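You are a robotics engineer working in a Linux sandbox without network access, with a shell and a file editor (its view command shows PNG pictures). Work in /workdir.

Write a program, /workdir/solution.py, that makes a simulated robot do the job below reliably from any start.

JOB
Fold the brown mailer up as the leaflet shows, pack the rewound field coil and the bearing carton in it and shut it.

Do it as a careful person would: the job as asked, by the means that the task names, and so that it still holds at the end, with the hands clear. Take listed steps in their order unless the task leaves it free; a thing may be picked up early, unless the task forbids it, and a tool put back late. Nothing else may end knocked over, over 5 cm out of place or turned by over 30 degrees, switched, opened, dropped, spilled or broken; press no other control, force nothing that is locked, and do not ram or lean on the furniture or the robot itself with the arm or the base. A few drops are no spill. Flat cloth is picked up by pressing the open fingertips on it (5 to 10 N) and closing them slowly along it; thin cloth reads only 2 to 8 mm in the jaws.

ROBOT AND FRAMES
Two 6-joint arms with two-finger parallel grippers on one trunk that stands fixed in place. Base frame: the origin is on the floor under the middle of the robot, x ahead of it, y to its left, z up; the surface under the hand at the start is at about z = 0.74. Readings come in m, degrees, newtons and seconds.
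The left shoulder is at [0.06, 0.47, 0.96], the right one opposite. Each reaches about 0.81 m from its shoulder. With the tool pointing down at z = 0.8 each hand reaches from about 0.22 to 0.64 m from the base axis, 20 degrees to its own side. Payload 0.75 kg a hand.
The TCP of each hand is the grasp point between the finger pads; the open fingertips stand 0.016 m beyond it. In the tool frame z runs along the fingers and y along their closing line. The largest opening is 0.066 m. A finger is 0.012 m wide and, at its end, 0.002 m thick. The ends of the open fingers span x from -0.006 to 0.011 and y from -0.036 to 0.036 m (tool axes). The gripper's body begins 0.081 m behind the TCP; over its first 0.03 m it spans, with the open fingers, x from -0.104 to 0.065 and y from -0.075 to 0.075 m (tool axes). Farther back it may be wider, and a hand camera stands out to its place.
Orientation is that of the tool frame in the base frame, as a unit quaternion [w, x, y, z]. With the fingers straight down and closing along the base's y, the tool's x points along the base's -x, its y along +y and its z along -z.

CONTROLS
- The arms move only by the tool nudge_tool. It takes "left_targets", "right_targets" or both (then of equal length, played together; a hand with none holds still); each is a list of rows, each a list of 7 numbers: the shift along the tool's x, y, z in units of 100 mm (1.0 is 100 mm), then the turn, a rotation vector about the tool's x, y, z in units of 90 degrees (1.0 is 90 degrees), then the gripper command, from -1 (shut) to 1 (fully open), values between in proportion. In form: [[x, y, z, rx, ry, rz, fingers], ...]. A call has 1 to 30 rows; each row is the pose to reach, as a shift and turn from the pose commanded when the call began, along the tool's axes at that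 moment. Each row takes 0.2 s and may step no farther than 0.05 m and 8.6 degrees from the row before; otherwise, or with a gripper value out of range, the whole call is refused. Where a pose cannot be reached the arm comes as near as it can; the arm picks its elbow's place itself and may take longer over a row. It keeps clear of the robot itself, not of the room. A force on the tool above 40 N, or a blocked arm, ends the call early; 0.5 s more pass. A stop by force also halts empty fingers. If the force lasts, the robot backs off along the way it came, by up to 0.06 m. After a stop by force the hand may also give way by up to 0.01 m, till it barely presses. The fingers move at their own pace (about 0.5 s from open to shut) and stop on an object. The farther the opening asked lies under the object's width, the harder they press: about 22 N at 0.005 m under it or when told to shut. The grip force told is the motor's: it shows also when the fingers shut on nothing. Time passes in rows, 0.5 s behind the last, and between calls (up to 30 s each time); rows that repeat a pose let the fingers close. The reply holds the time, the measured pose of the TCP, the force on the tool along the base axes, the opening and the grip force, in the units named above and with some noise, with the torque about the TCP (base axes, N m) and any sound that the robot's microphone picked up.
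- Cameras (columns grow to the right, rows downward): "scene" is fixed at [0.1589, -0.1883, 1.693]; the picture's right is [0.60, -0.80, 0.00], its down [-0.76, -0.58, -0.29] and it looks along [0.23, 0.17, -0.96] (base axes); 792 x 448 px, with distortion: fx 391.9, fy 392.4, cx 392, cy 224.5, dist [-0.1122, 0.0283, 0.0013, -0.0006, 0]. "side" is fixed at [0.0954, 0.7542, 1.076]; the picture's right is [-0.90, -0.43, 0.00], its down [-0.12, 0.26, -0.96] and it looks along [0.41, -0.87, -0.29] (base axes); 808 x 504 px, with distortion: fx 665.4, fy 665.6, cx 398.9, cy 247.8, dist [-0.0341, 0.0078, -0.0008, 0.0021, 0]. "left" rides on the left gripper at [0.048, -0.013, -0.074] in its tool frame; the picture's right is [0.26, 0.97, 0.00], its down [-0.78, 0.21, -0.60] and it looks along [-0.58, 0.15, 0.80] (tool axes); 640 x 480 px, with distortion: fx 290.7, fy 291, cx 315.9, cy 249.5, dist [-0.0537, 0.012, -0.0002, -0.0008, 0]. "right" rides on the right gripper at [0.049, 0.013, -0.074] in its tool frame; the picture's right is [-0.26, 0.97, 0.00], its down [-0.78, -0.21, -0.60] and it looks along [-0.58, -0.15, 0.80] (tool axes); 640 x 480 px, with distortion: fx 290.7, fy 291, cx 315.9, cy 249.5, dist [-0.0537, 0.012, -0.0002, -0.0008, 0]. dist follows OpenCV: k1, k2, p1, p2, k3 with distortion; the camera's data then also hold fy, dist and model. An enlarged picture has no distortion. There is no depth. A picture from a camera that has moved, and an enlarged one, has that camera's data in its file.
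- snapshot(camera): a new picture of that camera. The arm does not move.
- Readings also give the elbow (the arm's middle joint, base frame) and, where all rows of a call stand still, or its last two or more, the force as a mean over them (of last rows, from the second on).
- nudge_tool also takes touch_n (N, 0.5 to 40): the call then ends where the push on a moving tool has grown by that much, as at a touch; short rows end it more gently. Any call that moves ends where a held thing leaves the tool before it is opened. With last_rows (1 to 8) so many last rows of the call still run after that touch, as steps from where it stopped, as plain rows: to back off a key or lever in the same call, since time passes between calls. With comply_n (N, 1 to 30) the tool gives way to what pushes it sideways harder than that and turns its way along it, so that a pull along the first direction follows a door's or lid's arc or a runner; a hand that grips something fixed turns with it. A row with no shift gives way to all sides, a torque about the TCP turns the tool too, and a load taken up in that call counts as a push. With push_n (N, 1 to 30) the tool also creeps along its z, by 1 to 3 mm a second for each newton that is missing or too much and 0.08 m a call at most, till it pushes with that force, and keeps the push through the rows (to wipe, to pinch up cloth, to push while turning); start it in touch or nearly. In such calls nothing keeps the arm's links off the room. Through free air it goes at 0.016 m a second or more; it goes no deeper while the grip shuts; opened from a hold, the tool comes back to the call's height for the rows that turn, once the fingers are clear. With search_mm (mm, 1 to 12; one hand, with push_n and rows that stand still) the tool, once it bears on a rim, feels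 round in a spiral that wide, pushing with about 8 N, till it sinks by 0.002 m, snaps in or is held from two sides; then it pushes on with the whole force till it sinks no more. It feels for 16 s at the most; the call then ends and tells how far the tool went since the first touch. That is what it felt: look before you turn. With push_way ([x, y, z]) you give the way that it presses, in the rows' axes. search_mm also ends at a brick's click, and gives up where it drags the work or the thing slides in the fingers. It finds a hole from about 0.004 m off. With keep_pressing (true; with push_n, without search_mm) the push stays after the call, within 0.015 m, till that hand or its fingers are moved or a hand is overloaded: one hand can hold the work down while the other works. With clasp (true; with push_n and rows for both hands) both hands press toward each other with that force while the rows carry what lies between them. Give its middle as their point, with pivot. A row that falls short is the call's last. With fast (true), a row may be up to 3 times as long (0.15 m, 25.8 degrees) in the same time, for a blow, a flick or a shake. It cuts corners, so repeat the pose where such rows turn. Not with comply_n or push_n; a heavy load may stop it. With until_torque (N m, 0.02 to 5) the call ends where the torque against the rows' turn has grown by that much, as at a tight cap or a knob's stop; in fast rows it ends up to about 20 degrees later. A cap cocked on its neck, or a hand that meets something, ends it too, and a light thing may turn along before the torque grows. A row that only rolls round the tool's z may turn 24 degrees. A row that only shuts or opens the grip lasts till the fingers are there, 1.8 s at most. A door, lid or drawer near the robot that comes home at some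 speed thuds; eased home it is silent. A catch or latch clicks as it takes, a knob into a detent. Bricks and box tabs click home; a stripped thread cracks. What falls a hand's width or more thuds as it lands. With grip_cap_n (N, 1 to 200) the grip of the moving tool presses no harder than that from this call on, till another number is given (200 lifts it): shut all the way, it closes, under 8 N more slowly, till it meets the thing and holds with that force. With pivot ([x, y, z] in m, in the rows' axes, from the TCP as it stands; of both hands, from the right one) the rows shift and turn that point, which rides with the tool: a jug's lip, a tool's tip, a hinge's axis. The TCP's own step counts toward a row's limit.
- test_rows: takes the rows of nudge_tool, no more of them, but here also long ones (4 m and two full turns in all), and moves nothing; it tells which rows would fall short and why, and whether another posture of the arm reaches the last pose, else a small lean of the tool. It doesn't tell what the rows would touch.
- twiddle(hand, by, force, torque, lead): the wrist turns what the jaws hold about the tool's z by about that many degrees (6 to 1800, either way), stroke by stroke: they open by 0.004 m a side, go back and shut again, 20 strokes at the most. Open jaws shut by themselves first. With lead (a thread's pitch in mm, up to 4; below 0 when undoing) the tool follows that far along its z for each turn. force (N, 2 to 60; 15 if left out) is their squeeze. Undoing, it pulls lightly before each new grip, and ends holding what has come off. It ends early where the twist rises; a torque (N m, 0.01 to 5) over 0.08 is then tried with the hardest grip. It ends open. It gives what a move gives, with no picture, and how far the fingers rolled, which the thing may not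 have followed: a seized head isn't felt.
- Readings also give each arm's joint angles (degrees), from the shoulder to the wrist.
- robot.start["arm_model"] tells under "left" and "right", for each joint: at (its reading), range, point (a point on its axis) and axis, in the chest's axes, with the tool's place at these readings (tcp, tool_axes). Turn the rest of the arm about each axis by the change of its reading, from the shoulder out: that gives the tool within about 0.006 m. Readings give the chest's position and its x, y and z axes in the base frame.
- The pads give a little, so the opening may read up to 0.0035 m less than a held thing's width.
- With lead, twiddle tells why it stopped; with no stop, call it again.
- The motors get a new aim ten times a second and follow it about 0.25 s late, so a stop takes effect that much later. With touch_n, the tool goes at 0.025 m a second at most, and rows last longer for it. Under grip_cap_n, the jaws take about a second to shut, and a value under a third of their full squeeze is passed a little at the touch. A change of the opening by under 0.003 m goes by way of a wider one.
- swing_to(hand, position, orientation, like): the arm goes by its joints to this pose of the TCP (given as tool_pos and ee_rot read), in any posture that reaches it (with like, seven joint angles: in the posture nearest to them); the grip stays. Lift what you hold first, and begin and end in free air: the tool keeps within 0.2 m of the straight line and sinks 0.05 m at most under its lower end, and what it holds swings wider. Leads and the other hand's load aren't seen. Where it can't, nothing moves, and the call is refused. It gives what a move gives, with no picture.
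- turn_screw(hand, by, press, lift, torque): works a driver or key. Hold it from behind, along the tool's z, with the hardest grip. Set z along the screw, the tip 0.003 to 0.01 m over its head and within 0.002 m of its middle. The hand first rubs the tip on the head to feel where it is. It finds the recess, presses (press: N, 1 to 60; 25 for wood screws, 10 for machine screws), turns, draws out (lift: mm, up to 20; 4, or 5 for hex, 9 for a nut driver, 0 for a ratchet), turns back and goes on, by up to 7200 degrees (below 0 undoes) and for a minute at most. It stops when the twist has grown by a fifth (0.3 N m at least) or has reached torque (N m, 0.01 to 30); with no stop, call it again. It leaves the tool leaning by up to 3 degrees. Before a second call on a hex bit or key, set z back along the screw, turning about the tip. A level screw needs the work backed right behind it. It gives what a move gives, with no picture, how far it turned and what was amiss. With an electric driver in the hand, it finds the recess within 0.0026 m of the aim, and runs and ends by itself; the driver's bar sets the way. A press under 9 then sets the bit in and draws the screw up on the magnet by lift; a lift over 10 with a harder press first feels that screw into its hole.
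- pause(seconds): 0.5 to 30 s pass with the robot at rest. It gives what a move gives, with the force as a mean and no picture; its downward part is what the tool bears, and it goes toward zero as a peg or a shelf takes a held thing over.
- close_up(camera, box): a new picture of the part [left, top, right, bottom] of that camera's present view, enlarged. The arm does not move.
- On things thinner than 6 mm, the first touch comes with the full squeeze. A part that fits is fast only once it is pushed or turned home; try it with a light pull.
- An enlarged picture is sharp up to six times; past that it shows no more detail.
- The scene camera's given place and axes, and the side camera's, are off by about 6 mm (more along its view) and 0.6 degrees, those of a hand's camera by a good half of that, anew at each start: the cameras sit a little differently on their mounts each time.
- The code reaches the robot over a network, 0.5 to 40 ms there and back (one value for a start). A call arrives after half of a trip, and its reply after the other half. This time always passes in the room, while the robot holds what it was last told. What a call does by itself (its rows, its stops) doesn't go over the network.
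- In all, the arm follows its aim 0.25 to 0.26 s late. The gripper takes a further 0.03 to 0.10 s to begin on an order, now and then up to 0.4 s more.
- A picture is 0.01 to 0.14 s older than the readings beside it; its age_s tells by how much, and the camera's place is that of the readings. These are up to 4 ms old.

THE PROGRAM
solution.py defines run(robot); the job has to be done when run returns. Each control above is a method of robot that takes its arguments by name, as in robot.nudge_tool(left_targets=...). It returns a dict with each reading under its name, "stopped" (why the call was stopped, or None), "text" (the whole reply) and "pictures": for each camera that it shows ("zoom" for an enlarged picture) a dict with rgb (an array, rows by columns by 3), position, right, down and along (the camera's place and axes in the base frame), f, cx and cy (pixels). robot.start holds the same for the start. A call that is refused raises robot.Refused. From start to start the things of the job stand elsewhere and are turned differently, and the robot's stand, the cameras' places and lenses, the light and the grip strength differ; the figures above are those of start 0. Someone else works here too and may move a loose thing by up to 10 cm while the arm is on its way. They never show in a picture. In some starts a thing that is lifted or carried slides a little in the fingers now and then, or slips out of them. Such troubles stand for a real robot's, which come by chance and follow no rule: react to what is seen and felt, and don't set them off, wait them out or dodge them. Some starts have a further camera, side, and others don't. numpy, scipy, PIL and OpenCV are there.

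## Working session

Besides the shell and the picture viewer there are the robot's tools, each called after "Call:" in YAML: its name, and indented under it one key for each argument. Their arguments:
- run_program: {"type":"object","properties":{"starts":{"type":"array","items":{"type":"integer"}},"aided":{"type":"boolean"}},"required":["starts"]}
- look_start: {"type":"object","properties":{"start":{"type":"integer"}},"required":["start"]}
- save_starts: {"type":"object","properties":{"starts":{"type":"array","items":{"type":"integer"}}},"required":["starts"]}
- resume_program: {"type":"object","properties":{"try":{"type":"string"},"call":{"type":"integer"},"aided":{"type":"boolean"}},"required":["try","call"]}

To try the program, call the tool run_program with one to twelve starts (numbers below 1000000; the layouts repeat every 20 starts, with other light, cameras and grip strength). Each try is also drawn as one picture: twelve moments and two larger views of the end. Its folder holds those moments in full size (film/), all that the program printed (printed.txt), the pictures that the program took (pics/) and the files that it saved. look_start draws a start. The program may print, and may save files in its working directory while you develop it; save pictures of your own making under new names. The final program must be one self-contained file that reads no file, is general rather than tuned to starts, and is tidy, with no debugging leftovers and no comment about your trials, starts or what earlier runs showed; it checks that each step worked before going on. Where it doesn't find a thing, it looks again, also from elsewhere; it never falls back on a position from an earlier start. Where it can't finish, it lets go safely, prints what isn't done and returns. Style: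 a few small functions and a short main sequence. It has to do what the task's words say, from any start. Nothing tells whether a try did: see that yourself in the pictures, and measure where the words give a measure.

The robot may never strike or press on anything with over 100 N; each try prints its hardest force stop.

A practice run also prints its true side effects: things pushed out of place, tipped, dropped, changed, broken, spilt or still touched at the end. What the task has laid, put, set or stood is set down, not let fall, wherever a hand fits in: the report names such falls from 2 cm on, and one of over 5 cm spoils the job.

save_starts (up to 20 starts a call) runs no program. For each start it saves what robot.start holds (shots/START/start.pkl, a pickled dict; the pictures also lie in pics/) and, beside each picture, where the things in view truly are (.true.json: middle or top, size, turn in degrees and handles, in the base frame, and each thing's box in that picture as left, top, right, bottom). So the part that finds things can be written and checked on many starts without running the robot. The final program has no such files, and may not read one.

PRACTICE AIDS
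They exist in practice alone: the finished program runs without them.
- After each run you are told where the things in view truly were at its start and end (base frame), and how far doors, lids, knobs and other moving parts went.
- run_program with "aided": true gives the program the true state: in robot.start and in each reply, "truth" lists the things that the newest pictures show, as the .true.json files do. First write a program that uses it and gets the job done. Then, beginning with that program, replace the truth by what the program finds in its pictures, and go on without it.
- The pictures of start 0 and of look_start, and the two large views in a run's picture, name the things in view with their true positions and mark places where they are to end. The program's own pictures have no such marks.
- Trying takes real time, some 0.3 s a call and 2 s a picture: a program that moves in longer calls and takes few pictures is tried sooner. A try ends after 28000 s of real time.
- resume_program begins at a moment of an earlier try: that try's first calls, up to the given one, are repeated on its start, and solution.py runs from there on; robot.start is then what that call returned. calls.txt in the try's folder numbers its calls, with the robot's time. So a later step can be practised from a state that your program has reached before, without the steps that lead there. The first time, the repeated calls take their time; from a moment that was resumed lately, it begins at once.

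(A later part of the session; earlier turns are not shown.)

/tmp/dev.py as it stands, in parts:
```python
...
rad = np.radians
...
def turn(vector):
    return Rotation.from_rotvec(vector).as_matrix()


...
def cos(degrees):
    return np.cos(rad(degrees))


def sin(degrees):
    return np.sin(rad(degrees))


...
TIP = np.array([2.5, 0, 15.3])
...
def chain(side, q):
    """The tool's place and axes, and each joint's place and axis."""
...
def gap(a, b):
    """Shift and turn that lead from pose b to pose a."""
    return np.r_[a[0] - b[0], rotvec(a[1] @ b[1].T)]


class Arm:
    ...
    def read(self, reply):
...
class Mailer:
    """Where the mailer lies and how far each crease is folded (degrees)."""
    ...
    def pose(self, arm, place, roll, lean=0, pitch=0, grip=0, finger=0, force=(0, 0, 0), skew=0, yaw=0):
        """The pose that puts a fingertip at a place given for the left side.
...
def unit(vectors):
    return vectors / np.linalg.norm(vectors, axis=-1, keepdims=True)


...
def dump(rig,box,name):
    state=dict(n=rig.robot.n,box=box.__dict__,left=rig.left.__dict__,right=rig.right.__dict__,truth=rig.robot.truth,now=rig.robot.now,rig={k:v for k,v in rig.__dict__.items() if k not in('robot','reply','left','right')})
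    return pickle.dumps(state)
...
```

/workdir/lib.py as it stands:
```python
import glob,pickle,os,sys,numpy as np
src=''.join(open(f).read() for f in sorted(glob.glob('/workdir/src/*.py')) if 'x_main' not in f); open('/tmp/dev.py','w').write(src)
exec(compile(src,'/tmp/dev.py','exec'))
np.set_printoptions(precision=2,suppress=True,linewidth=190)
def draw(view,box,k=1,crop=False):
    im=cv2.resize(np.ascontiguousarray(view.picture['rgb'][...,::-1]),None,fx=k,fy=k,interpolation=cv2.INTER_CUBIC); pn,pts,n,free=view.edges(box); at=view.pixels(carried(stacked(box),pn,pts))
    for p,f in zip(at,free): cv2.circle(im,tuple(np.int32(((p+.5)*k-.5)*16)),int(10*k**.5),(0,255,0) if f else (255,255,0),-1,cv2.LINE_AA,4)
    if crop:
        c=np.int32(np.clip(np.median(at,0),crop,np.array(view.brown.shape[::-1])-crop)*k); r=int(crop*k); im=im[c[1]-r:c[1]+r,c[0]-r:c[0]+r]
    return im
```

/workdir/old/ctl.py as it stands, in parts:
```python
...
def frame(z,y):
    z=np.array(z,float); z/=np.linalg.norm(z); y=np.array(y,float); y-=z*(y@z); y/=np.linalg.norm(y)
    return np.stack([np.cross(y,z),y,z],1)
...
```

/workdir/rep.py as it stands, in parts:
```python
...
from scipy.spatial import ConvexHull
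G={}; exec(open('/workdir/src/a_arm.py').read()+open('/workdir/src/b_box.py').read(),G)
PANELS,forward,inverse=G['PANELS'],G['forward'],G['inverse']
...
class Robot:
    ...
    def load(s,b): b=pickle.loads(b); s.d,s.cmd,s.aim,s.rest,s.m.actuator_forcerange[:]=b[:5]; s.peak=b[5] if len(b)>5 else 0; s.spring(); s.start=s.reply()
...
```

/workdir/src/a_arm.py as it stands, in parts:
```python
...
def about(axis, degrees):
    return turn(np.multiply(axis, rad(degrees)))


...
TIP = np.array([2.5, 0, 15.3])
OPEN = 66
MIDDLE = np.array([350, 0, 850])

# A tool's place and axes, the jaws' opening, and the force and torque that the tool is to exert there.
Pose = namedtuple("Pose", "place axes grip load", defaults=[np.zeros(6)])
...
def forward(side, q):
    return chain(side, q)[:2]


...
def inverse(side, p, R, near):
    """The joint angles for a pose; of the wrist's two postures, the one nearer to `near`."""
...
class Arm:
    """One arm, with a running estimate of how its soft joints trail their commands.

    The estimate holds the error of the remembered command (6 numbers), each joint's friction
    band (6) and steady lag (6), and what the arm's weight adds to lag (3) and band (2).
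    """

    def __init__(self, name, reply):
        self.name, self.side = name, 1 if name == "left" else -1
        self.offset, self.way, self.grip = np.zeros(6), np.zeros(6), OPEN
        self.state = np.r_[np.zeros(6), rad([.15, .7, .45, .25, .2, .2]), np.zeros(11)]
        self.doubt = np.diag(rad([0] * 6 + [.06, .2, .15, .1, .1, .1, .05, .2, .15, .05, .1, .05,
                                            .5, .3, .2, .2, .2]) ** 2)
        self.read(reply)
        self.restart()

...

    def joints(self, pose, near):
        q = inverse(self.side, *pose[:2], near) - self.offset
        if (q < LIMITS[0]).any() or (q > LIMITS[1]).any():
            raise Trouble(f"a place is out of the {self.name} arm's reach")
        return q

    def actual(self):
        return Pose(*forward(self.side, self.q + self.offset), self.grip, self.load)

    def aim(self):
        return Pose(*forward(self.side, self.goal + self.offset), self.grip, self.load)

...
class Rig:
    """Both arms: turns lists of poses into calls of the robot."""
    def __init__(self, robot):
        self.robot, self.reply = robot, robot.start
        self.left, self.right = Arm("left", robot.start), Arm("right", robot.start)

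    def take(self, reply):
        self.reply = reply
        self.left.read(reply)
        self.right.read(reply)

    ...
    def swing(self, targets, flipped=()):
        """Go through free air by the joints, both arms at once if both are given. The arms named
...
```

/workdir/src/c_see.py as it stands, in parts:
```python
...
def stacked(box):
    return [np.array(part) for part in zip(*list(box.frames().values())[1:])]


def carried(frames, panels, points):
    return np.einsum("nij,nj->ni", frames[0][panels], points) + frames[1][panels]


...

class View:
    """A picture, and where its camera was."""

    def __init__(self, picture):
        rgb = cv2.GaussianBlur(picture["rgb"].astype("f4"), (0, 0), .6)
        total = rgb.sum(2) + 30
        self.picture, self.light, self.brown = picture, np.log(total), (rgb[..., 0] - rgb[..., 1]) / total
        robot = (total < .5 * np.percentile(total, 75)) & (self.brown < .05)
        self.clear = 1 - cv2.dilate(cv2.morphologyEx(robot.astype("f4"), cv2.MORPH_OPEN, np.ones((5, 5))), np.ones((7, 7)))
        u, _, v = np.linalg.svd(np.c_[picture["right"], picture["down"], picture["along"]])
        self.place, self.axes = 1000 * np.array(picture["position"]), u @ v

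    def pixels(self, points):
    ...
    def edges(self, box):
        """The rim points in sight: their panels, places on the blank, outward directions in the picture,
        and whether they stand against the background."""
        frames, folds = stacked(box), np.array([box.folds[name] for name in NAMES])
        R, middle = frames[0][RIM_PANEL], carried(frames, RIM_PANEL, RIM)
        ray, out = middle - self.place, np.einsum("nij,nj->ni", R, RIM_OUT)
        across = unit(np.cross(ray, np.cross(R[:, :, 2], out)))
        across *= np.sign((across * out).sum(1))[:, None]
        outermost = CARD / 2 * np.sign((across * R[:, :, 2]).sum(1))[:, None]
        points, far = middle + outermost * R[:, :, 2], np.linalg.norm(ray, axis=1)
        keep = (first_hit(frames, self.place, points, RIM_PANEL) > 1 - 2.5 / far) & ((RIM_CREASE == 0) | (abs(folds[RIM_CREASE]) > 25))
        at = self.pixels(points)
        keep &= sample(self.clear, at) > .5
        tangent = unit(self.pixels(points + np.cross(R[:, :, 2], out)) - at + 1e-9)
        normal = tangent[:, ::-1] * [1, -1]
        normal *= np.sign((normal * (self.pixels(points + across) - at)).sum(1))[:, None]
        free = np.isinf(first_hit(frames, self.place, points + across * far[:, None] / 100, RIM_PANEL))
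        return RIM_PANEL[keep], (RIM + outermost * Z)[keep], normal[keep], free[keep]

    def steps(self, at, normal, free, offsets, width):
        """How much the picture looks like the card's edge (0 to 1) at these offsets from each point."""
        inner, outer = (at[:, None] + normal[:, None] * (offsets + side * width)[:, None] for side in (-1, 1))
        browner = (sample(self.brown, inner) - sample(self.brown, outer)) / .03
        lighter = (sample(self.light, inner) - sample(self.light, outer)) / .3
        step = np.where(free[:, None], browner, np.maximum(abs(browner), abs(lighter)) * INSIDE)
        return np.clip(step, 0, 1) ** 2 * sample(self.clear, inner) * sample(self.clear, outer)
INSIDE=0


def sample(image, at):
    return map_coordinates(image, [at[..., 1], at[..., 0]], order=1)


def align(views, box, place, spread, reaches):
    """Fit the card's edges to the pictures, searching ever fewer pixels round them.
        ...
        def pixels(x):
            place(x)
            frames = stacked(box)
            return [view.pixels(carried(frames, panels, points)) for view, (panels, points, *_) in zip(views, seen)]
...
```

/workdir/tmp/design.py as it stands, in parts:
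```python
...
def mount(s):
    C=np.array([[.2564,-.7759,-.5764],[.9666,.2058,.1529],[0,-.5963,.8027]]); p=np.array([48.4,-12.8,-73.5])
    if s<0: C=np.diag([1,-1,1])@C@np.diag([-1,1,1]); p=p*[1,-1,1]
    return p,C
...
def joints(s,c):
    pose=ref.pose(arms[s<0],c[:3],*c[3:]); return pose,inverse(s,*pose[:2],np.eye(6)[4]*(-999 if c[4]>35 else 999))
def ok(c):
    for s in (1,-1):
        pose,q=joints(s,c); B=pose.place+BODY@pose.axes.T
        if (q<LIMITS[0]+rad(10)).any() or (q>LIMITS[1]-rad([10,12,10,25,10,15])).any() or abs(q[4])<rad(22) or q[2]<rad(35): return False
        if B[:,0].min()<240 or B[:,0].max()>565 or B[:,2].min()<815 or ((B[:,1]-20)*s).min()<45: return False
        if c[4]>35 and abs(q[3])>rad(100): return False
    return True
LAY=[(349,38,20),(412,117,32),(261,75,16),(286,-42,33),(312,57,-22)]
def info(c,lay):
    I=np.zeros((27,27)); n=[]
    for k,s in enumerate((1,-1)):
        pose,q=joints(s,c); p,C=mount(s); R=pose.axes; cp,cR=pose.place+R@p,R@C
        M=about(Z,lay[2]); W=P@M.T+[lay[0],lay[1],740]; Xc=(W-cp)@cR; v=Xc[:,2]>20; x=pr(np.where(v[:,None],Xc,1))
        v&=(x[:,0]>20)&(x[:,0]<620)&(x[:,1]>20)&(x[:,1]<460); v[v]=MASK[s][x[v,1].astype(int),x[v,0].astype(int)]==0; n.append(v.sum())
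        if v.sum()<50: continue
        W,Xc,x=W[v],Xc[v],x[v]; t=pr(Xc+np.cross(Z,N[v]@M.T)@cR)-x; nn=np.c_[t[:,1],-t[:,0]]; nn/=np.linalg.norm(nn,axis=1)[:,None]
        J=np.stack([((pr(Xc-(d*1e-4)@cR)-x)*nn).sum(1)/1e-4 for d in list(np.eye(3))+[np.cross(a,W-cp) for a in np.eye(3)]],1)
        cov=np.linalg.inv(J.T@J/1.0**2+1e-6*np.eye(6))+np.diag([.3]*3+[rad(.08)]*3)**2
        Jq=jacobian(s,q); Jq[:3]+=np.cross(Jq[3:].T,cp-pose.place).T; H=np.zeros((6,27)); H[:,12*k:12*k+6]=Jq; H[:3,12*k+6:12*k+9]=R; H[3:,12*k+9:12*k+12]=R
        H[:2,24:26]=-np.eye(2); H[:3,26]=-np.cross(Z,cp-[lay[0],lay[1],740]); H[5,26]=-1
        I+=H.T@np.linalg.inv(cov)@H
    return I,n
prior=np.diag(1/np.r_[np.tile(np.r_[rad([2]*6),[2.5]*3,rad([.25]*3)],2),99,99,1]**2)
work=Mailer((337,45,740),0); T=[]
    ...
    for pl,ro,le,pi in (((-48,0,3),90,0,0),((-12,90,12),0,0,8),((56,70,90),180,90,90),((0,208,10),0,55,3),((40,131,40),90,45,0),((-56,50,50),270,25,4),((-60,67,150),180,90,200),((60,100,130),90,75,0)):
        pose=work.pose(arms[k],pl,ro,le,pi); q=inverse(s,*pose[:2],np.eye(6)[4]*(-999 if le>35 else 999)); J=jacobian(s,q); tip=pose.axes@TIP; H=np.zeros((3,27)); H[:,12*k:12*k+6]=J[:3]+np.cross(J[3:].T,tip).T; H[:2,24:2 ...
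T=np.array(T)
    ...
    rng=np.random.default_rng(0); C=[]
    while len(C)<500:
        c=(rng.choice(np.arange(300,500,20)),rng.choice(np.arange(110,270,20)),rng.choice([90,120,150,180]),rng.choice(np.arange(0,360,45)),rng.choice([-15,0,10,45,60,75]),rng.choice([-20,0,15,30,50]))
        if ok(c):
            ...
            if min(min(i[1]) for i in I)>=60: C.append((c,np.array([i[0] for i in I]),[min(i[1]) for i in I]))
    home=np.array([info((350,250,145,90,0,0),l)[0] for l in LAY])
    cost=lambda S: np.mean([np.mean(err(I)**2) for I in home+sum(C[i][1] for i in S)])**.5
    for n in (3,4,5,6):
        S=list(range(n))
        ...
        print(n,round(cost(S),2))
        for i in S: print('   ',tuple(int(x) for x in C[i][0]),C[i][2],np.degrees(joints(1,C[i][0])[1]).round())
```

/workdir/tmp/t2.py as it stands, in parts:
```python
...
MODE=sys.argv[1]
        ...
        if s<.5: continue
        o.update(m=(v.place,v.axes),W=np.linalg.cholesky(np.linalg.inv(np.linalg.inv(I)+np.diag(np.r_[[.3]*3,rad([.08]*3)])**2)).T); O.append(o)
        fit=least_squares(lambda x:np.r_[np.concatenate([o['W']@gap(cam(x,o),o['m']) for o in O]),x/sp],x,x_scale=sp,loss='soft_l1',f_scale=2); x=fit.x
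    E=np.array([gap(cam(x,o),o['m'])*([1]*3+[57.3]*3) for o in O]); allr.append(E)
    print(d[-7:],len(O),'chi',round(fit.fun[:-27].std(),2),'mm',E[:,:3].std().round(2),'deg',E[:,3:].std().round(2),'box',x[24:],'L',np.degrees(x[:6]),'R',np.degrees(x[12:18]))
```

```bash
cd /workdir && python3 - <<'E'
s=open('tmp/t2.py').read()
s=s.replace("o.update(m=(v.place,v.axes),","o.update(I=I,s=s,n=free.sum(),m=(v.place,v.axes),").replace("allr.append(E)","allr.append((d,box.origin,box.heading,O,x)); pickle.dump(allr,open(f'tmp/meas_{MODE}.pkl','wb'))")
open('tmp/t2.py','w').write(s)
E
python3 tmp/t2.py outer > tmp/o1.txt 2>&1 & python3 tmp/t2.py f_top > tmp/o3.txt 2>&1; wait
cat > tmp/t3.py <<'E'
import sys; sys.path.insert(0,'.')
from lib import *
D=pickle.load(open(f'tmp/meas_{sys.argv[1]}.pkl','rb'))
def sk(v): return np.cross(np.eye(3),v)
def lin(d,use,fix):
    name,org,h,O,x0=d; A=[];y=[];W=[]
    for i,o in enumerate(O):
        k=12*(o['side']<0); q=o['q']+x0[k:k+6]; p,R,pl,ax=chain(o['side'],q); cp=p+R@o['mp']; J=np.vstack([np.cross(ax,cp-pl).T,ax.T])
        H=np.zeros((6,27)); H[:,k:k+6]=J; H[:3,k+6:k+9]=R; H[3:,k+9:k+12]=R; H[:2,24:26]=-np.eye(2); H[:3,26]=-np.cross(Z,cp-org); H[5,26]=-1
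        e=gap(o['m'],(cp,R@o['mR']))+J@x0[k:k+6]
        g=-np.cross(ax,p-100*R[:,2]-pl)[:,2]/300; ex=[]
        def two(B): Z0=np.zeros_like(B); return np.hstack([B,Z0] if k==0 else [Z0,B])
        prev=[u['q'] for u in O[:i] if u['side']==o['side']]; way=np.sign(o['q']-prev[-1]) if prev else np.zeros(6)
        T={'grav':two(J*g*rad(.3))[:,[1,2,3,4,7,8,9,10]],'back':two(J*way*rad(.15)),'base':two(np.vstack([np.eye(3)*2,np.zeros((3,3))])),'z':np.r_[0,0,2.,0,0,0][:,None],
           'gain':two(J*(q-[-.5*o['side'],.3,1.9,0,0,0])*.005),'sin':np.hstack([two(J*np.sin(q)*rad(.3)),two(J*np.cos(q)*rad(.3))]),
           'sgn':two(J*np.tanh(g*20)*rad(.3))[:,[3,4,9,10]],
           'len':two(np.vstack([np.c_[unit(pl[2]-pl[1]),unit(pl[3]-pl[2]),R[:,2]]*1.5,np.zeros((3,3))]))}
        A.append(np.hstack([H*np.r_[np.tile(np.r_[rad([2]*6),[2.5]*3,rad([.25]*3)],2),[.4,.4,.005] if fix else [30,30,1]]]+[T[u] for u in use])); y.append(e)
        W.append(np.linalg.cholesky(np.linalg.inv(np.linalg.inv(o['I'])*2+np.diag(np.r_[[.2]*3,rad([.05]*3)])**2)).T)
    A,y,W=map(np.array,(A,y,W)); a=(W@A).reshape(-1,A.shape[2]); b=(W@y[...,None]).ravel(); M=a.T@a+np.eye(a.shape[1]); x=np.linalg.solve(M,a.T@b); r=b-a@x
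    return r@r+x@x+np.linalg.slogdet(M)[1],r,x,y-A@x
for use in ([],['grav'],['back'],['base'],['z'],['gain'],['sin'],['len'],['sgn'],['grav','back']):
    for fix in (0,1):
        R=[lin(d,use,fix) for d in D]; print(use,fix,np.round([r[0] for r in R]),round(sum(r[0] for r in R)),'' if fix else np.array([r[2][24]*30 for r in R]))
        if fix and use and len(sys.argv)>2: print(np.array([r[2][27:] for r in R]))
R=[lin(d,[],1) for d in D]; E=np.array([r[3] for r in R])*([1]*3+[573]*3); print(np.c_[E.mean(0),E.std(0)]); print(np.array([r[2][[6,7,8,18,19,20]]*2.5 for r in R]))
E
python3 tmp/t3.py f_top; python3 tmp/t3.py outer | head -20
```

```text
[] 0 [307. 310. 277. 285. 295. 338. 280. 352.] 2445 [ 1.29 -6.14 -6.77 -0.33 -2.42 -0.13 -9.03  0.13]
[] 1 [288. 423. 406. 261. 291. 315. 522. 327.] 2832 
['grav'] 0 [305. 311. 276. 271. 284. 309. 273. 323.] 2352 [ 1.02 -6.29 -6.9  -0.32 -2.45 -0.57 -9.02 -0.13]
['grav'] 1 [285. 419. 400. 246. 280. 287. 497. 298.] 2712 
['back'] 0 [345. 336. 316. 320. 325. 366. 316. 383.] 2708 [ 1.24 -6.45 -6.85 -0.45 -2.53 -0.32 -9.07  0.18]
['back'] 1 [326. 456. 441. 296. 323. 342. 546. 359.] 3088 
['base'] 0 [284. 313. 264. 270. 262. 286. 260. 289.] 2229 [ 2.5  -5.91 -5.05  1.29 -1.72  3.   -8.23  3.36]
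['base'] 1 [265. 306. 253. 249. 242. 271. 268. 273.] 2126 
['z'] 0 [297. 313. 261. 269. 296. 282. 278. 285.] 2282 [ 2.76 -5.86 -4.89  1.54 -1.97  3.03 -8.15  3.6 ]
['z'] 1 [290. 369. 286. 251. 279. 278. 395. 289.] 2436 
['gain'] 0 [331. 339. 297. 292. 301. 343. 285. 351.] 2538 [ 1.23 -6.39 -6.93 -0.37 -2.68 -0.23 -9.    0.14]
['gain'] 1 [312. 439. 409. 267. 300. 319. 477. 326.] 2848 
['sin'] 0 [331. 333. 302. 296. 299. 321. 289. 335.] 2507 [ 1.32 -6.23 -6.87 -0.12 -2.68  0.23 -9.03  0.42]
['sin'] 1 [312. 411. 403. 272. 296. 298. 469. 311.] 2772 
['len'] 0 [293. 309. 269. 272. 278. 300. 270. 307.] 2297 [ 3.02 -6.16 -5.8   0.44 -2.78  1.8  -9.55  2.47]
['len'] 1 [290. 369. 319. 248. 272. 284. 441. 296.] 2519 
['sgn'] 0 [308. 323. 286. 287. 297. 347. 285. 355.] 2487 [ 1.17 -6.11 -6.68 -0.17 -2.24 -0.03 -8.91  0.17]
['sgn'] 1 [288. 429. 408. 262. 290. 323. 515. 330.] 2846 
['grav', 'back'] 0 [343. 334. 313. 308. 320. 326. 311. 344.] 2598 [ 1.04 -6.59 -6.97 -0.34 -2.58 -0.36 -9.02  0.07]
['grav', 'back'] 1 [323. 448. 433. 284. 318. 303. 521. 319.] 2948 
[[ 0.67 -0.13  1.01  1.12  1.31 -0.26  1.25  0.27  0.51  0.56  2.13  0.82]
 [ 0.21  0.23  0.85 -0.94  0.23 -0.04  1.04  0.33  0.76  0.93  1.12  1.07]
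 [ 0.59 -1.04  0.82  1.91  1.41 -0.09  1.08  0.94  0.73  1.67  2.    0.92]
 [-0.06  2.11  1.17 -3.28  1.11 -1.14  2.06  1.23  0.51  1.84  3.32  0.89]
 [ 1.03 -0.83 -0.25  1.36  1.92 -1.65  0.74  1.04  0.61  1.96  1.65  0.57]
 [ 0.49  0.4  -0.09 -1.28  1.28  0.59  0.61  0.56  0.71  1.31  1.11  1.01]
 [ 0.36 -0.37  0.27  1.21  0.84  0.17  0.58  0.41  0.41  1.18  1.11  0.32]
 [-0.1   0.19  0.46 -1.49  0.    0.3   0.93  0.34  0.49  1.56  1.36  0.87]
 [ 0.3  -0.    0.03 -0.25  1.09  0.09  0.65  0.64  0.65  1.35  1.72  0.88]
 [ 0.83  0.58 -0.22  0.18  1.73  0.49  2.68  0.76  1.01  1.2   1.94  2.78]
 [ 0.65 -0.15 -0.18 -0.08  1.57 -0.5   0.67  0.39  0.7   1.1   1.28  0.34]
 [ 0.83  0.31  0.17 -0.41  1.65  0.62  0.81  0.39  1.15  1.62  1.31  0.9 ]
 [-0.12 -0.22  1.24  1.03  0.77  0.5   1.18  0.76  0.89  1.46  1.9   1.58]
 [-0.18 -0.02  1.14 -0.38  1.03 -0.87  1.29  0.48  0.98  1.04  1.31  1.51]
 [ 0.63 -0.05  1.04  1.13  1.25 -0.02  1.    0.3   0.59  0.66  1.66  0.46]
 [ 0.18  0.18  1.   -1.04  0.36 -0.03  1.    0.48  0.97  0.94  1.04  1.02]]
[[ 2.23  1.97  1.4   5.88  1.04  1.72]
 [-7.25 -0.63  7.17 -1.05 -1.34  8.48]
 [ 6.87  0.11 -6.67  1.91  0.62 -0.24]
 [ 1.89 -0.32  3.69 -1.    2.04  1.62]
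 [-2.33 -0.56 -3.21  1.56 -2.54 -1.05]
 [-0.28  2.85  1.19 -0.12  0.9  -6.14]
 [ 4.54  2.21 -0.28 -3.12 -1.21  4.39]
 [ 1.1  -0.91 -0.47  0.52  4.13 -1.63]]
[] 0 [334. 308. 283. 299. 343. 309. 310. 340.] 2526 [ 1.58 -5.42 -5.08  0.62 -1.93  0.89 -8.1   1.39]
[] 1 [318. 397. 344. 278. 331. 294. 500. 322.] 2784 
['grav'] 0 [333. 309. 280. 279. 323. 294. 300. 316.] 2433 [ 1.68 -5.42 -4.9   0.85 -1.71  0.76 -7.84  1.34]
['grav'] 1 [319. 390. 330. 259. 310. 278. 462. 297.] 2646 
['back'] 0 [370. 335. 319. 336. 361. 339. 341. 375.] 2776 [ 1.49 -5.63 -5.09  0.53 -2.08  0.91 -8.17  1.43]
['back'] 1 [353. 428. 377. 314. 353. 324. 523. 358.] 3029 
['base'] 0 [300. 311. 283. 295. 294. 284. 291. 318.] 2376 [ 2.83 -5.45 -4.42  1.54 -1.85  3.17 -7.94  3.51]
['base'] 1 [282. 302. 269. 275. 273. 269. 296. 303.] 2269 
['z'] 0 [323. 311. 282. 295. 345. 280. 313. 313.] 2462 [ 3.12 -5.45 -4.34  1.72 -2.2   3.23 -7.87  3.67]
['z'] 1 [320. 361. 297. 280. 331. 284. 419. 318.] 2610 
['gain'] 0 [353. 334. 298. 295. 336. 320. 308. 341.] 2584 [ 2.19 -5.34 -4.56  0.94 -1.78  1.17 -7.6   1.76]
['gain'] 1 [344. 405. 332. 276. 325. 304. 437. 325.] 2748 
['sin'] 0 [344. 330. 302. 296. 326. 303. 309. 323.] 2533 [ 2.5  -5.16 -4.4   1.24 -1.56  1.63 -7.69  2.14]
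['sin'] 1 [338. 379. 328. 280. 310. 293. 433. 312.] 2673 
['len'] 0 [322. 306. 284. 297. 318. 295. 302. 323.] 2447 [ 3.2  -5.65 -4.62  0.88 -2.89  2.25 -9.17  2.87]
['len'] 1 [322. 355. 307. 275. 313. 287. 457. 319.] 2634 
['sgn'] 0 [340. 320. 285. 287. 328. 316. 299. 341.] 2516 [ 1.64 -5.37 -4.91  0.85 -1.64  1.02 -7.91  1.46]
['sgn'] 1 [325. 402. 340. 267. 312. 301. 476. 323.] 2746 
['grav', 'back'] 0 [369. 333. 317. 320. 352. 317. 335. 345.] 2687 [ 1.7  -5.65 -5.01  0.81 -1.88  1.   -7.95  1.52]
['grav', 'back'] 1 [354. 417. 366. 300. 341. 304. 493. 328.] 2904 
```

```bash
cd /workdir && python3 - <<'E'
s=open('tmp/t3.py').read()
s=s[:s.index('for use in ([],')].replace("np.eye(3)*2,np","np.eye(3)*5,np").replace("'z':","'tilt':two(np.vstack([np.cross(np.eye(3)[:2],cp-pl[0]).T,np.eye(3)[:,:2]])*rad(.3)),'cbase':np.vstack([np.eye(3)*5,np.zeros((3,3))]),'z':")
s+='''
for use in (['base'],['cbase'],['base','grav'],['base','tilt'],['base','len'],['base','gain'],['base','sin'],['base','sgn'],['base','back']):
    R=[lin(d,use,1) for d in D]; print(use,np.round([r[0] for r in R]),round(sum(r[0] for r in R)))
R=[lin(d,['base'],1) for d in D]
for d,r in zip(D,R):
    x=r[2]; print(d[0][-7:],'base',x[27:33]*5,'mount',x[[6,7,8,18,19,20]]*2.5,'off',x[:6]*2,x[12:18]*2)
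E=np.array([r[3] for r in R])*([1]*3+[573]*3); print(np.c_[E.mean(0),E.std(0)])
'''
open('tmp/t4.py','w').write(s)
E
python3 tmp/t4.py f_top
```

```text
['base'] [270. 303. 250. 254. 246. 268. 250. 270.] 2113
['cbase'] [281. 298. 245. 253. 281. 265. 270. 267.] 2158
['base', 'grav'] [265. 306. 256. 257. 252. 269. 255. 267.] 2127
['base', 'tilt'] [249. 286. 252. 250. 232. 227. 252. 249.] 1996
['base', 'len'] [272. 303. 251. 258. 250. 270. 254. 273.] 2132
['base', 'gain'] [294. 333. 277. 278. 276. 296. 276. 290.] 2320
['base', 'sin'] [296. 326. 281. 283. 279. 287. 281. 289.] 2321
['base', 'sgn'] [275. 317. 260. 265. 259. 277. 263. 281.] 2196
['base', 'back'] [312. 330. 286. 294. 288. 300. 288. 305.] 2403
_start0 base [-2.18 -2.15  0.74 -2.92  0.94  1.57] mount [2.49 2.09 1.02 6.29 0.96 1.78] off [-1.25  0.56 -0.76  3.83 -0.04  2.24] [-0.47 -0.13  0.31  0.57 -0.52 -2.74]
start13 base [ 6.53  1.43 -0.58  4.97  1.04  1.43] mount [-7.32 -0.82  6.48 -0.98 -0.92  8.35] off [ 0.61 -0.37  0.32 -2.6   1.68 -5.12] [ 0.49 -0.05  0.17 -0.9   0.76 -1.68]
start15 base [ 5.92  0.56  2.3   3.25 -0.6   3.36] mount [ 7.08 -0.24 -6.84  2.24  0.96  0.08] off [ 1.07  0.15 -0.18 -2.57  2.71 -0.68] [ 0.31  0.05  0.18  0.3  -0.31  2.29]
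start19 base [-1.81 -1.13  1.39 -1.03 -2.23  3.73] mount [ 2.06 -0.47  3.95 -0.65  2.01  2.57] off [ 0.15  0.05 -0.03  0.01 -0.13  4.79] [-0.78  0.31 -0.27  2.68 -0.46  1.8 ]
_start3 base [ 0.81  2.33  3.28  2.32 -1.42 -0.48] mount [-2.2  -0.81 -2.09  1.31 -2.4  -0.88] off [ 0.14  0.23 -0.02 -1.22 -0.48 -0.4 ] [-1.06 -0.79  0.64  3.49  0.3   0.19]
_start4 base [-1.64 -0.26  3.56 -5.96  0.81  5.23] mount [ 0.17  2.85  1.98  1.02  0.92 -5.44] off [-0.11  0.33  0.05  0.46 -0.84 -0.44] [-0.75  0.36  0.23  0.1  -0.89 -2.74]
_start5 base [10.98  4.02  2.41  3.54  0.21  1.01] mount [ 4.58  1.88 -0.75 -3.23 -0.67  4.18] off [ 1.72 -0.1   0.15 -4.69  3.65  1.72] [ 0.59 -0.25  0.22 -0.52 -0.5  -2.36]
_start8 base [-1.27  0.38  4.58 -5.87  1.89  4.52] mount [ 1.8  -0.94  0.25  1.16  4.31 -1.12] off [ 1.44  0.09  0.38 -3.27 -0.4  -0.56] [ 0.48  0.5  -0.16 -2.18 -1.45  1.26]
[[ 0.05  0.07  0.2   0.2   0.2   0.11  0.64  0.2   0.2   0.24  1.28  0.51]
 [-0.06  0.11  0.02 -0.06 -0.39 -0.18  0.6   0.36  0.45  0.6   0.86  0.73]
 [ 0.2  -0.19  0.27  0.26  0.44  0.25  0.6   0.52  0.51  0.97  1.09  0.59]
 [-0.03  1.17  0.62 -1.61  0.53 -1.2   1.35  0.64  0.72  0.89  2.47  0.35]
 [ 0.41 -0.69  0.1   0.72  0.4  -1.34  0.58  1.15  0.87  2.11  1.14  0.74]
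 [ 0.13  0.45  0.27 -0.73  0.07  0.58  0.35  0.53  0.74  1.07  1.23  0.39]
 [-0.17 -0.02 -0.15 -0.09 -0.03  0.64  0.6   0.39  0.25  0.69  1.37  0.51]
 [-0.39 -0.05  0.01 -0.46 -0.53 -0.03  0.74  0.27  0.33  0.59  1.01  0.59]
 [-0.06 -0.07  0.    0.03 -0.3   0.11  0.65  0.53  0.65  1.31  0.57  0.95]
 [ 0.64  0.72 -0.33  0.03  0.53  0.64  2.47  1.08  1.05  1.17  0.93  2.58]
 [-0.19  0.01 -0.29 -0.3   0.05 -0.01  0.36  0.4   0.49  0.87  0.75  0.58]
 [ 0.12  0.12 -0.14 -0.04  0.3   0.19  0.55  0.32  0.7   1.11  0.4   0.6 ]
 [-0.45 -0.18  0.37  0.75 -0.63  0.37  0.6   0.65  1.17  1.36  0.95  0.81]
 [-0.26 -0.14  0.11  0.26 -0.13 -0.52  0.56  0.67  0.89  1.11  0.87  0.72]
 [ 0.02  0.14  0.24  0.21  0.15  0.35  0.44  0.22  0.34  0.32  0.98  0.3 ]
 [-0.1   0.04  0.15 -0.17 -0.25 -0.16  0.58  0.44  0.73  0.7   0.77  0.67]]
```

```bash
cd /workdir && (cd old && ls | tr '\n' ' '); echo; cat >> tmp/fing.py <<'E'
pickle.dump(({(d['i'],d['h']):(m,d['C'],d['p']) for d,m in zip(D,Ms)},g),open('tmp/fing.pkl','wb'))
E
PYTHONPATH=old python3 tmp/fing.py 2>&1 | tail -22; cat > tmp/t5.py <<'E'
s=open('tmp/t4.py').read(); exec(s[:s.index("for use in (['base'],")])
F,g=pickle.load(open('tmp/fing.pkl','rb')); out=[]
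for use,fix in (([],0),(['base','tilt'],0),(['base','tilt'],1)):
  out=[]
  for d in D:
    x=lin(d,use,fix)[2]; i=int(d[0].split('start')[1]); row=[]
    for k,h in ((0,'left'),(12,'right')):
        m,C,p=F[i,h]; o=[o for o in d[3] if (o['side']>0)==(k==0)][0]; tip=np.array([2.5,0,15.3])
        a=(tip-p*1000-m[:3])@(C@turn(rad(m[3:]))); b=(tip-o['mp']-x[k+6:k+9]*2.5)@(turn(x[k+9:k+12]*rad(.25))@o['mR']); row+=list(C@(b-a))
    out.append(row)
  out=np.array(out); print(use,fix,'mean',out.mean(0),'std',out.std(0))
print(out)
E
python3 tmp/t5.py f_top
```

```text
ctl.py e0.py e1.py e2.py e3.py jl.py lib0.py src_024 src_047 z_steps_023.py 
Traceback (most recent call last):
  File "/workdir/tmp/fing.py", line 3, in <module>
    from kin import *; from lib0 import quat; from vis0 import *
                       ^^^^^^^^^^^^^^^^^^^^^
  File "/workdir/old/lib0.py", line 1, in <module>
    import numpy as np, cv2, pickle
ModuleNotFoundError: No module named 'cv2'Traceback (most recent call last):
  File "/workdir/tmp/t5.py", line 2, in <module>
    F,g=pickle.load(open('tmp/fing.pkl','rb')); out=[]
                    ~~~~^^^^^^^^^^^^^^^^^^^^^
FileNotFoundError: [Errno 2] No such file or directory: 'tmp/fing.pkl'
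```

```bash
cd /workdir && PYTHONPATH=$PYTHONPATH:old python3 tmp/fing.py 2>&1 | tail -22 | cut -c1-220; python3 tmp/t5.py f_top
```

```text
 [401.12 245.81]
 [421.23 220.46]] [[-0.89 -0.46]
 [-0.98  0.22]
 [ 0.4  -0.91]]
30 [-1.875, 7.14, 0.039, 15.31, 2.864, -0.304, 0.069, 0.239, 0.311] 0.6134027346642901
20 [-1.637, 7.133, -0.096, 15.185, 3.116, -0.29, 0.064, 0.236, 0.333] 0.5164326847065019
10 [-1.787, 7.157, -0.083, 15.138, 3.265, -0.288, 0.065, 0.239, 0.336] 0.3683781956724079
4 [-2.052, 7.227, -0.087, 15.109, 3.343, -0.299, 0.072, 0.24, 0.331] 0.2390168774898232
3 [-2.08, 7.246, -0.079, 15.129, 3.251, -0.309, 0.076, 0.241, 0.327] 0.2143812660465568
[[ 1.63  1.12  0.17  0.08  0.32 -0.29]
 [ 5.01 -0.06 -0.25  0.6  -0.11 -0.24]
 [-9.12  1.82  5.01 -0.38  0.41 -0.13]
 [-4.91  1.    0.47 -1.15  0.15  0.13]
 [ 1.6   1.27 -4.39 -0.02  0.52 -0.2 ]
 [ 1.5   0.17 -1.58  0.22  0.18  0.09]
 [-2.41  0.   -2.56 -0.85 -0.31 -0.05]
 [-0.18 -1.32 -0.4  -0.3  -1.05  0.13]]
[-0.37  0.47 -0.55 -0.3  -0.02  0.02] [2.89 1.31 3.63 0.39 0.56 0.31]
[0.23 0.26 0.28 0.23 0.25 0.21 0.18 0.26 0.22 0.25 0.29 0.22 0.18 0.24 0.2  0.22 0.13 0.17 0.17 0.2  0.17 0.27 0.17 0.22 0.2  0.2  0.24 0.16 0.21 0.25 0.17 0.23 0.22 0.2  0.32 0.28 0.25
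 0.21 0.21 0.13]
[-0.06  0.1  -0.42]
[ 0.07  0.64 -0.12]
[] 0 mean [-0.63  0.12 -0.56 -0.27 -0.   -1.07] std [0.46 0.21 0.66 0.86 0.43 1.  ]
['base', 'tilt'] 0 mean [-0.84  0.05 -1.2  -0.61 -0.03 -1.33] std [0.4  0.3  0.56 0.51 0.43 0.49]
['base', 'tilt'] 1 mean [-0.84  0.04 -1.23 -0.61 -0.03 -1.33] std [0.4  0.3  0.59 0.52 0.44 0.48]
[[-1.    0.07 -0.85 -0.11 -0.59 -0.88]
 [-1.06 -0.18 -1.41 -0.55  0.62 -1.05]
 [-0.97 -0.32 -0.95 -0.2  -0.04 -1.84]
 [-0.51  0.59 -0.36 -1.4   0.01 -1.88]
 [-1.5   0.41 -0.92 -1.1  -0.37 -0.73]
 [-1.01 -0.23 -1.49  0.04 -0.57 -1.58]
 [-0.1   0.19 -2.49 -1.21  0.59 -0.81]
 [-0.58 -0.17 -1.37 -0.33  0.11 -1.88]]
```

```bash
cd /workdir && python3 - <<'E'
s=open('tmp/design.py').read()
s=s.replace("I=np.zeros((27,27))","I=np.zeros((37,37))").replace("H=np.zeros((6,27))","H=np.zeros((6,37))").replace("H=np.zeros((3,27))","H=np.zeros((3,37))")
s=s.replace("        I+=H.T@","        H[:3,27+5*k:30+5*k]=np.eye(3); H[:3,30+5*k:32+5*k]=np.cross(np.eye(3)[:2],cp-[60,470*s,960]).T; H[3:,30+5*k:32+5*k]=np.eye(3)[:,:2]\n        I+=H.T@")
s=s.replace("H[:2,24:26]=-np.eye(2); T.append(H)","H[:2,24:26]=-np.eye(2); H[:3,27+5*k:30+5*k]=np.eye(3); H[:3,30+5*k:32+5*k]=np.cross(np.eye(3)[:2],pose.place-[60,470*s,960]).T; T.append(H)")
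s=s.replace("[2.5]*3,rad([.25]*3)],2),99,99,1]","[4]*3,rad([.4]*3)],2),99,99,1,np.tile(np.r_[4,4,4,rad([.4,.4])],2)]")
s=s.replace("v=Xc[:,2]>20;","v=(Xc[:,2]>20)&((cp-W)[:,2]>.45*np.linalg.norm(cp-W,axis=1));").replace("[90,120,150,180]","[80,100,120,150,180]").replace("for n in (3,4,5,6)","for n in (6,7)").replace("while len(C)<500","while len(C)<600").replace("np.arange(0,360,45)","np.arange(0,360,30)").replace("C[i][2],","[int(x) for x in C[i][2]],").replace(">=60:",">=55:").replace("v.sum()<50","v.sum()<45")
s=s.replace("home=np.array([info","home=2*np.array([info")
open('tmp/design.py','w').write(s)
E
time python3 tmp/design.py
```

```text
6 1.04
    (480, 130, 180, 300, 75, -20) [133, 75, 119, 128, 130] [-14.  36.  95.  95. -74.  79.]
    (320, 110, 150, 180, 10, 0) [116, 65, 57, 82, 105] [-49.  14. 102.  -8.  56. -45.]
    (440, 150, 180, 0, 0, -20) [100, 75, 129, 134, 125] [-34.  41.  53. -11. 102. 146.]
    (320, 110, 150, 210, 75, 15) [115, 101, 55, 98, 96] [ -28.   21.  136.   66.  -64. -126.]
    (420, 110, 120, 30, 10, 30) [103, 95, 102, 101, 122] [-50.  19. 108.  33.  29.  77.]
    (380, 230, 150, 270, 75, 50) [105, 87, 80, 74, 75] [  -2.   25.  136.   80.  -76. -148.]
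7 1.01
    (340, 110, 180, 150, 10, 15) [121, 124, 74, 70, 92] [-53.   9. 105.   8.  49. -26.]
    (480, 130, 180, 300, 75, -20) [133, 75, 119, 128, 130] [-14.  36.  95.  95. -74.  79.]
    (380, 110, 100, 330, 45, 15) [94, 73, 96, 92, 101] [-34.  19. 124.  88. -29.  85.]
    (320, 110, 150, 210, 75, 15) [115, 101, 55, 98, 96] [ -28.   21.  136.   66.  -64. -126.]
    (400, 130, 180, 0, 0, -20) [94, 70, 120, 127, 110] [-38.  36.  63. -12.  97. 142.]
    (380, 230, 150, 270, 75, 50) [105, 87, 80, 74, 75] [  -2.   25.  136.   80.  -76. -148.]
    (440, 190, 150, 120, -15, -20) [90, 71, 64, 79, 101] [-35.  46.  53.   1. 106.  28.]
real	1m38.837s
user	1m38.428s
sys	0m0.208s
```

```bash
cd /workdir && cat > tmp/design2.py <<'E'
import sys; sys.path.insert(0,'tmp')
import design; from design import *
old=[(320,130,180,180,10,0),(420,140,130,0,10,-15),(400,150,120,45,0,30),(400,230,120,45,75,0),(440,170,140,315,65,0),(340,230,150,180,75,30)]
new=[(330,120,160,180,10,0),(430,140,170,0,0,-20),(410,120,120,30,10,30),(460,140,170,300,70,-15),(380,210,150,270,75,45),(325,120,150,210,70,15)]
Fi=np.zeros((37,37))
for k,s in enumerate((1,-1)):
    p,C=mount(s); H=np.zeros((3,37)); H[:,12*k+6:12*k+9]=np.eye(3); H[:,12*k+9:12*k+12]=np.cross(np.eye(3),TIP-p).T; Fi+=H.T@H/.35**2
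for S in (old,new):
    print([ok(c) for c in S],[np.degrees(joints(1,c)[1]).round().astype(int).tolist() for c in S])
    for l in LAY:
        I=2*info((350,250,145,90,0,0),l)[0]+sum(info(c,l)[0] for c in S)
        ax=lambda I:np.sqrt(np.einsum('nij,jk,nik->ni',T,np.linalg.inv(I+prior),T).mean(0))
        print(l,ax(I),ax(I+Fi),[min(info(c,l)[1]) .item() for c in S])
E
python3 tmp/design2.py
```

```text
[True, True, True, True, True, True] [[-47, 10, 103, -8, 60, -44], [-33, 33, 77, -17, 77, 150], [-53, 17, 111, 39, 39, 55], [-2, 31, 123, 95, -76, 18], [-13, 28, 112, 98, -63, 90], [-3, 20, 141, 84, -74, -79]]
(349, 38, 20) [0.75 0.54 0.61] [0.74 0.49 0.47] [125, 96, 130, 0, 90, 37]
(412, 117, 32) [0.91 0.79 0.79] [0.89 0.72 0.59] [63, 55, 106, 0, 71, 16]
(261, 75, 16) [0.81 0.76 0.77] [0.79 0.71 0.54] [57, 103, 71, 0, 103, 15]
(286, -42, 33) [0.93 0.65 0.72] [0.91 0.59 0.51] [83, 109, 97, 0, 127, 24]
(312, 57, -22) [0.77 0.58 0.67] [0.76 0.52 0.5 ] [103, 117, 119, 0, 122, 27]
[True, True, True, True, True, True] [[-47, 13, 101, -8, 58, -43], [-35, 41, 56, -12, 100, 145], [-51, 17, 111, 35, 28, 75], [-14, 32, 100, 99, -71, 84], [-6, 24, 135, 78, -74, -154], [-27, 17, 136, 69, -59, -130]]
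(349, 38, 20) [0.7  0.45 0.44] [0.69 0.42 0.38] [119, 92, 108, 138, 117, 120]
(412, 117, 32) [0.83 0.66 0.51] [0.82 0.64 0.45] [57, 73, 97, 84, 94, 116]
(261, 75, 16) [0.73 0.63 0.49] [0.72 0.62 0.42] [54, 128, 106, 133, 76, 72]
(286, -42, 33) [0.87 0.54 0.47] [0.87 0.51 0.4 ] [74, 126, 105, 154, 94, 95]
(312, 57, -22) [0.7  0.46 0.45] [0.7  0.44 0.39] [102, 122, 129, 148, 104, 100]
```

```bash
cd /workdir && python3 - <<'E'
s=open('src/a_arm.py').read()
s=s.replace('''        self.offset, self.way, self.grip = np.zeros(6), np.zeros(6), OPEN
''','''        self.errors, self.way, self.grip = np.zeros(17), np.zeros(6), OPEN
''')
s=s.replace('''    """One arm, with a running estimate of how its soft joints trail their commands.

    The estimate holds''','''    """One arm, with its errors of build and a running estimate of how its soft joints trail their commands.

    The errors are the joints' zeros (6 numbers), the stand's shift (3) and tilt (2), and the
    camera's shift (3) and turn (3). The estimate holds''')
s=s.replace('''    def joints(self, pose, near):
        q = inverse(self.side, *pose[:2], near) - self.offset
''','''    def stand(self):
        shoulder, tilt = np.array([60, 470 * self.side, 960]), turn(np.r_[self.errors[9:11], 0])
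        return shoulder + self.errors[6:9] - tilt @ shoulder, tilt

    def tool(self, q):
        """Where the tool truly is at these joint readings."""
        (shift, tilt), (p, R) = self.stand(), forward(self.side, q + self.errors[:6])
        return shift + tilt @ p, tilt @ R

    def joints(self, pose, near):
        shift, tilt = self.stand()
        q = inverse(self.side, tilt.T @ (pose[0] - shift), tilt.T @ pose[1], near) - self.errors[:6]
''').replace("errors[9:11], 0]","errors[9:11], 0]")
s=s.replace("Pose(*forward(self.side, self.q + self.offset), self.grip","Pose(*self.tool(self.q), self.grip").replace("Pose(*forward(self.side, self.goal + self.offset), self.grip","Pose(*self.tool(self.goal), self.grip")
s=s.replace('''        self.left, self.right = Arm("left", robot.start), Arm("right", robot.start)
''','''        self.arms = self.left, self.right = Arm("left", robot.start), Arm("right", robot.start)
''')
open('src/a_arm.py','w').write(s)

s=open('src/c_see.py').read()
s=s.replace('''        keep &= sample(self.clear, at) > .5
''','')
s=s.replace('''        step = np.where(free[:, None], browner, np.maximum(abs(browner), abs(lighter)) * INSIDE)
        return np.clip(step, 0, 1) ** 2 * sample(self.clear, inner) * sample(self.clear, outer)
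INSIDE=0
''','''        step = np.where(free[:, None], browner, np.maximum(abs(browner), abs(lighter)) * INSIDE)
        return np.clip(step, 0, 1) ** 2 * sample(self.clear, inner) * sample(self.clear, outer)

    def match(self, box):
        """The share of the box's outline in sight that the picture bears out."""
        panels, points, normal, free = self.edges(box)
        at = self.pixels(carried(stacked(box), panels, points))
        return self.steps(at, normal, free, np.zeros(1), 1.5)[free].sum() / (sample(self.clear, at)[free].sum() + 10)
INSIDE=0
''')
s=s.replace('''    def __init__(self, picture):
        rgb =''','''    def __init__(self, picture, arm=None):
        rgb =''').replace('''        self.place, self.axes = 1000 * np.array(picture["position"]), u @ v
''','''        self.arm, self.place, self.axes = arm, 1000 * np.array(picture["position"]), u @ v
        if arm:
            tool = self.axes @ lens(arm)[1].T
            self.q = inverse(arm.side, self.place - tool @ lens(arm)[0], tool, arm.q)
            self.place, self.axes = self.camera()

    def camera(self):
        """Where a hand's camera truly was, as far as the arm's errors are known."""
        (p, R), (place, axes), errors = self.arm.tool(self.q), lens(self.arm), self.arm.errors
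        return p + R @ (place + errors[11:14]), R @ turn(errors[14:]) @ axes
''').replace('''class View:''','''def lens(arm):
    """A hand camera's place and axes in the tool's frame."""
    return np.array([48.5, -12.9 * arm.side, -73.5]), about(Z, 90 - 14.85 * arm.side) @ about(X, -36.6)


class View:''')
s+='''

def search(views, box, span, turns):
    """Move the box to where its outline fits best, within a span (mm) and among these turns."""
    shifts = np.mgrid[-span:span + 1:8, -span:span + 1:8, :1].reshape(3, -1).T
    start, scores = box.heading, np.zeros((len(turns), len(shifts)))
    for row, turned in zip(scores, turns):
        box.heading = start + turned
        for view in views:
            panels, points, normal, free = view.edges(box)
            use = np.flatnonzero(free)[::3]
            at = view.pixels(carried(stacked(box), panels[use], points[use]) + shifts[:, None]).reshape(-1, 2)
            steps = view.steps(at, np.tile(normal[use], (len(shifts), 1)), np.ones(len(at), bool), np.zeros(1), 7)
            row += steps.reshape(len(shifts), -1).sum(1)
    turned, shift = np.unravel_index(scores.argmax(), scores.shape)
    box.origin, box.heading = box.origin + shifts[shift], start + turns[turned]


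def snapshot(rig, arm):
    return View(rig.robot.snapshot(camera=arm.name)["pictures"][arm.name], arm)


# Fingertip places and hand angles that show the flat blank from all sides, about the table's middle.
SURVEY = [(350, 250, 145, 90, 0, 0), (330, 120, 160, 180, 10, 0), (410, 120, 120, 30, 10, 30), (430, 140, 170, 0, 0, -20),
          (460, 140, 170, 300, 70, -15), (380, 210, 150, 270, 75, 45), (325, 120, 150, 210, 70, 15), (350, 250, 145, 90, 0, 0)]
ERRORS = np.r_[rad([2] * 6), [4] * 3, rad([.4] * 2), [4] * 3, rad([.4] * 3)]


def from_blank(view, box):
    M = about(Z, -box.heading)
    place, axes = view.camera()
    return M @ (place - box.origin), M @ axes


def sighting(view, box):
    """Where the camera stood in the blank's frame, and the weight of that; None if the blank is not there."""
    blank, (place, axes) = Mailer(np.zeros(3), 0), from_blank(view, box)

    def move(x):
        view.place, view.axes = place + x[:3], turn(x[3:]) @ axes
    _, information = align([view], blank, move, np.r_[[10] * 3, rad([4] * 3)], [20, 20, 14, 10, 7, 5, 3, 2, 1.5, 1.5])
    if view.match(blank) > .45:
        doubt = 2 * np.linalg.inv(information) + np.diag(np.r_[[.2] * 3, rad([.05] * 3)] ** 2)
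        return view, np.linalg.cholesky(np.linalg.inv(doubt)).T


def adjust(rig, box, sightings):
    """Fit the arms' errors and the blank's place to the sightings; returns how far each is then off."""
    def misses(x):
        rig.left.errors, rig.right.errors, box.origin, box.heading = x[:17], x[17:34], np.r_[x[34:36], TABLE], x[36]
        return np.r_[np.ravel([weight @ gap(from_blank(view, box), (view.place, view.axes)) for view, weight in sightings]),
                     x[:34] / np.tile(ERRORS, 2)]
    start = np.r_[rig.left.errors, rig.right.errors, box.origin[:2], box.heading]
    best = least_squares(misses, start, x_scale=np.r_[ERRORS, ERRORS, 30, 30, 3], loss="soft_l1", f_scale=2, ftol=1e-4).x
    return np.linalg.norm(misses(best)[:-34].reshape(-1, 6), axis=1)


def calibrate(rig, box):
    """Find the flat blank, and learn from it how the arms and their cameras differ from their readings."""
    sightings, middle = [], Mailer((0, 20, TABLE), 0)
    for *place, roll, lean, pitch in SURVEY:
        rig.swing({arm: middle.pose(arm, place, roll, lean, pitch, OPEN) for arm in rig.arms}, rig.arms if lean > 35 else ())
        for arm in rig.arms:
            view, guess = snapshot(rig, arm), Mailer(box.origin, box.heading)
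            if len(sightings) < 4:
                search([view], guess, *((48, np.arange(-8, 9, 4)) if sightings else (136, np.arange(-60, 61, 4))))
            found = sighting(view, guess)
            if found:
                sightings.append(found)
                box.origin, box.heading = guess.origin, guess.heading
                off = adjust(rig, box, sightings)
    return len(sightings) > 12 and np.sort(off)[12] < 6
'''
open('src/c_see.py','w').write(s)
s=open('src/a_arm.py').read().replace("OPEN = 66\n","OPEN = 66\nTABLE = 740\n"); open('src/a_arm.py','w').write(s)
E
cat > tmp/t6.py <<'E'
import sys; sys.path.insert(0,'.')
from lib import *; import lib,time
class Play:
    def __init__(s,d):
        s.start,out=pickle.load(open(d+'/survey.pkl','rb')); s.Refused=Exception; s.q=[]; k=0
        for n,call,kw,r in pickle.load(open(d+'/log.pkl','rb')):
            if call=='nudge_tool': last=r
            else:
                if out[k][0]!='scene': s.q.append((last,out[k][1]))
                k+=1
    def snapshot(s,camera): return s.q.pop(0)[1]
for d in sorted(glob.glob('runs/048*'))[int(sys.argv[1])::2]:
    r=Play(d); rig=Rig(r); rig.swing=lambda *a:rig.take(r.q[0][0]); box=Mailer((340,40,740),0); t=time.time(); rec=[]
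    def spy(*a,f=adjust): o=f(*a); rec.append((o,np.r_[box.origin[:2],box.heading])); return o
    lib.adjust=spy; ok=calibrate(rig,box); m=[t for t in r.start['truth'] if t['name']=='brown mailer'][0]; T=np.r_[np.array(m['centre'][:2])*1000,(m['yaw']+270)%360-180]
    print(d[-7:],ok,f'{time.time()-t:.0f}s',rec[0][1]-T,rec[-1][1]-T,rec[-1][0].round(1))
E
python3 tmp/t6.py 0 2>&1 | tail -8 & python3 tmp/t6.py 1 2>&1 | tail -8; wait
```

```text
_start0 False 23s [14.79  8.65  3.67] [0.98 1.86 0.35] [1.6 0.7 1.3 1.  1.2 1.2 0.9 0.7 5.1 1.6 0.8]
start15 False 23s [-19.77 -10.09  -1.78] [-3.11 -0.26  0.15] [1.1 1.5 1.2 2.2 2.2 2.  1.4 1.1 1.2 0.9 0.9 1.6]
_start3 False 22s [-3.11  0.22 -0.65] [-0.49 -0.11  0.02] [0.7 0.9 1.6 1.6 2.3 1.5 0.8 0.7 2.7 2.2 1.  1.9]
_start5 False 22s [-19.94 -16.26   0.19] [-6.77 -0.95  0.48] [1.6 1.1 1.1 1.  1.8 1.8 1.4 1.  2.2 1.7 1.2 1.7]
start13 False 25s [-39.2   10.37  -5.76] [-4.31 -1.71 -0.03] [1.  1.5 1.6 1.6 1.4 1.1 2.2 0.4 1.3 3.5 2.1 1.4]
start19 False 23s [20.84 -4.42  4.54] [ 1.65  1.48 -0.11] [1.7 0.8 0.9 1.5 2.1 1.2 0.6 0.8 2.4 0.8 0.9]
_start4 False 24s [-1.55  0.2  -0.1 ] [1.39 1.37 0.45] [0.9 1.1 1.2 1.1 1.7 0.8 1.3 1.  1.2 1.2 0.7]
_start8 False 23s [-10.59  -9.17  -2.08] [ 2.37 -0.5   0.22] [2.1 1.3 0.8 2.  4.  1.  0.9 1.3 2.1 1.4 1.2]
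```

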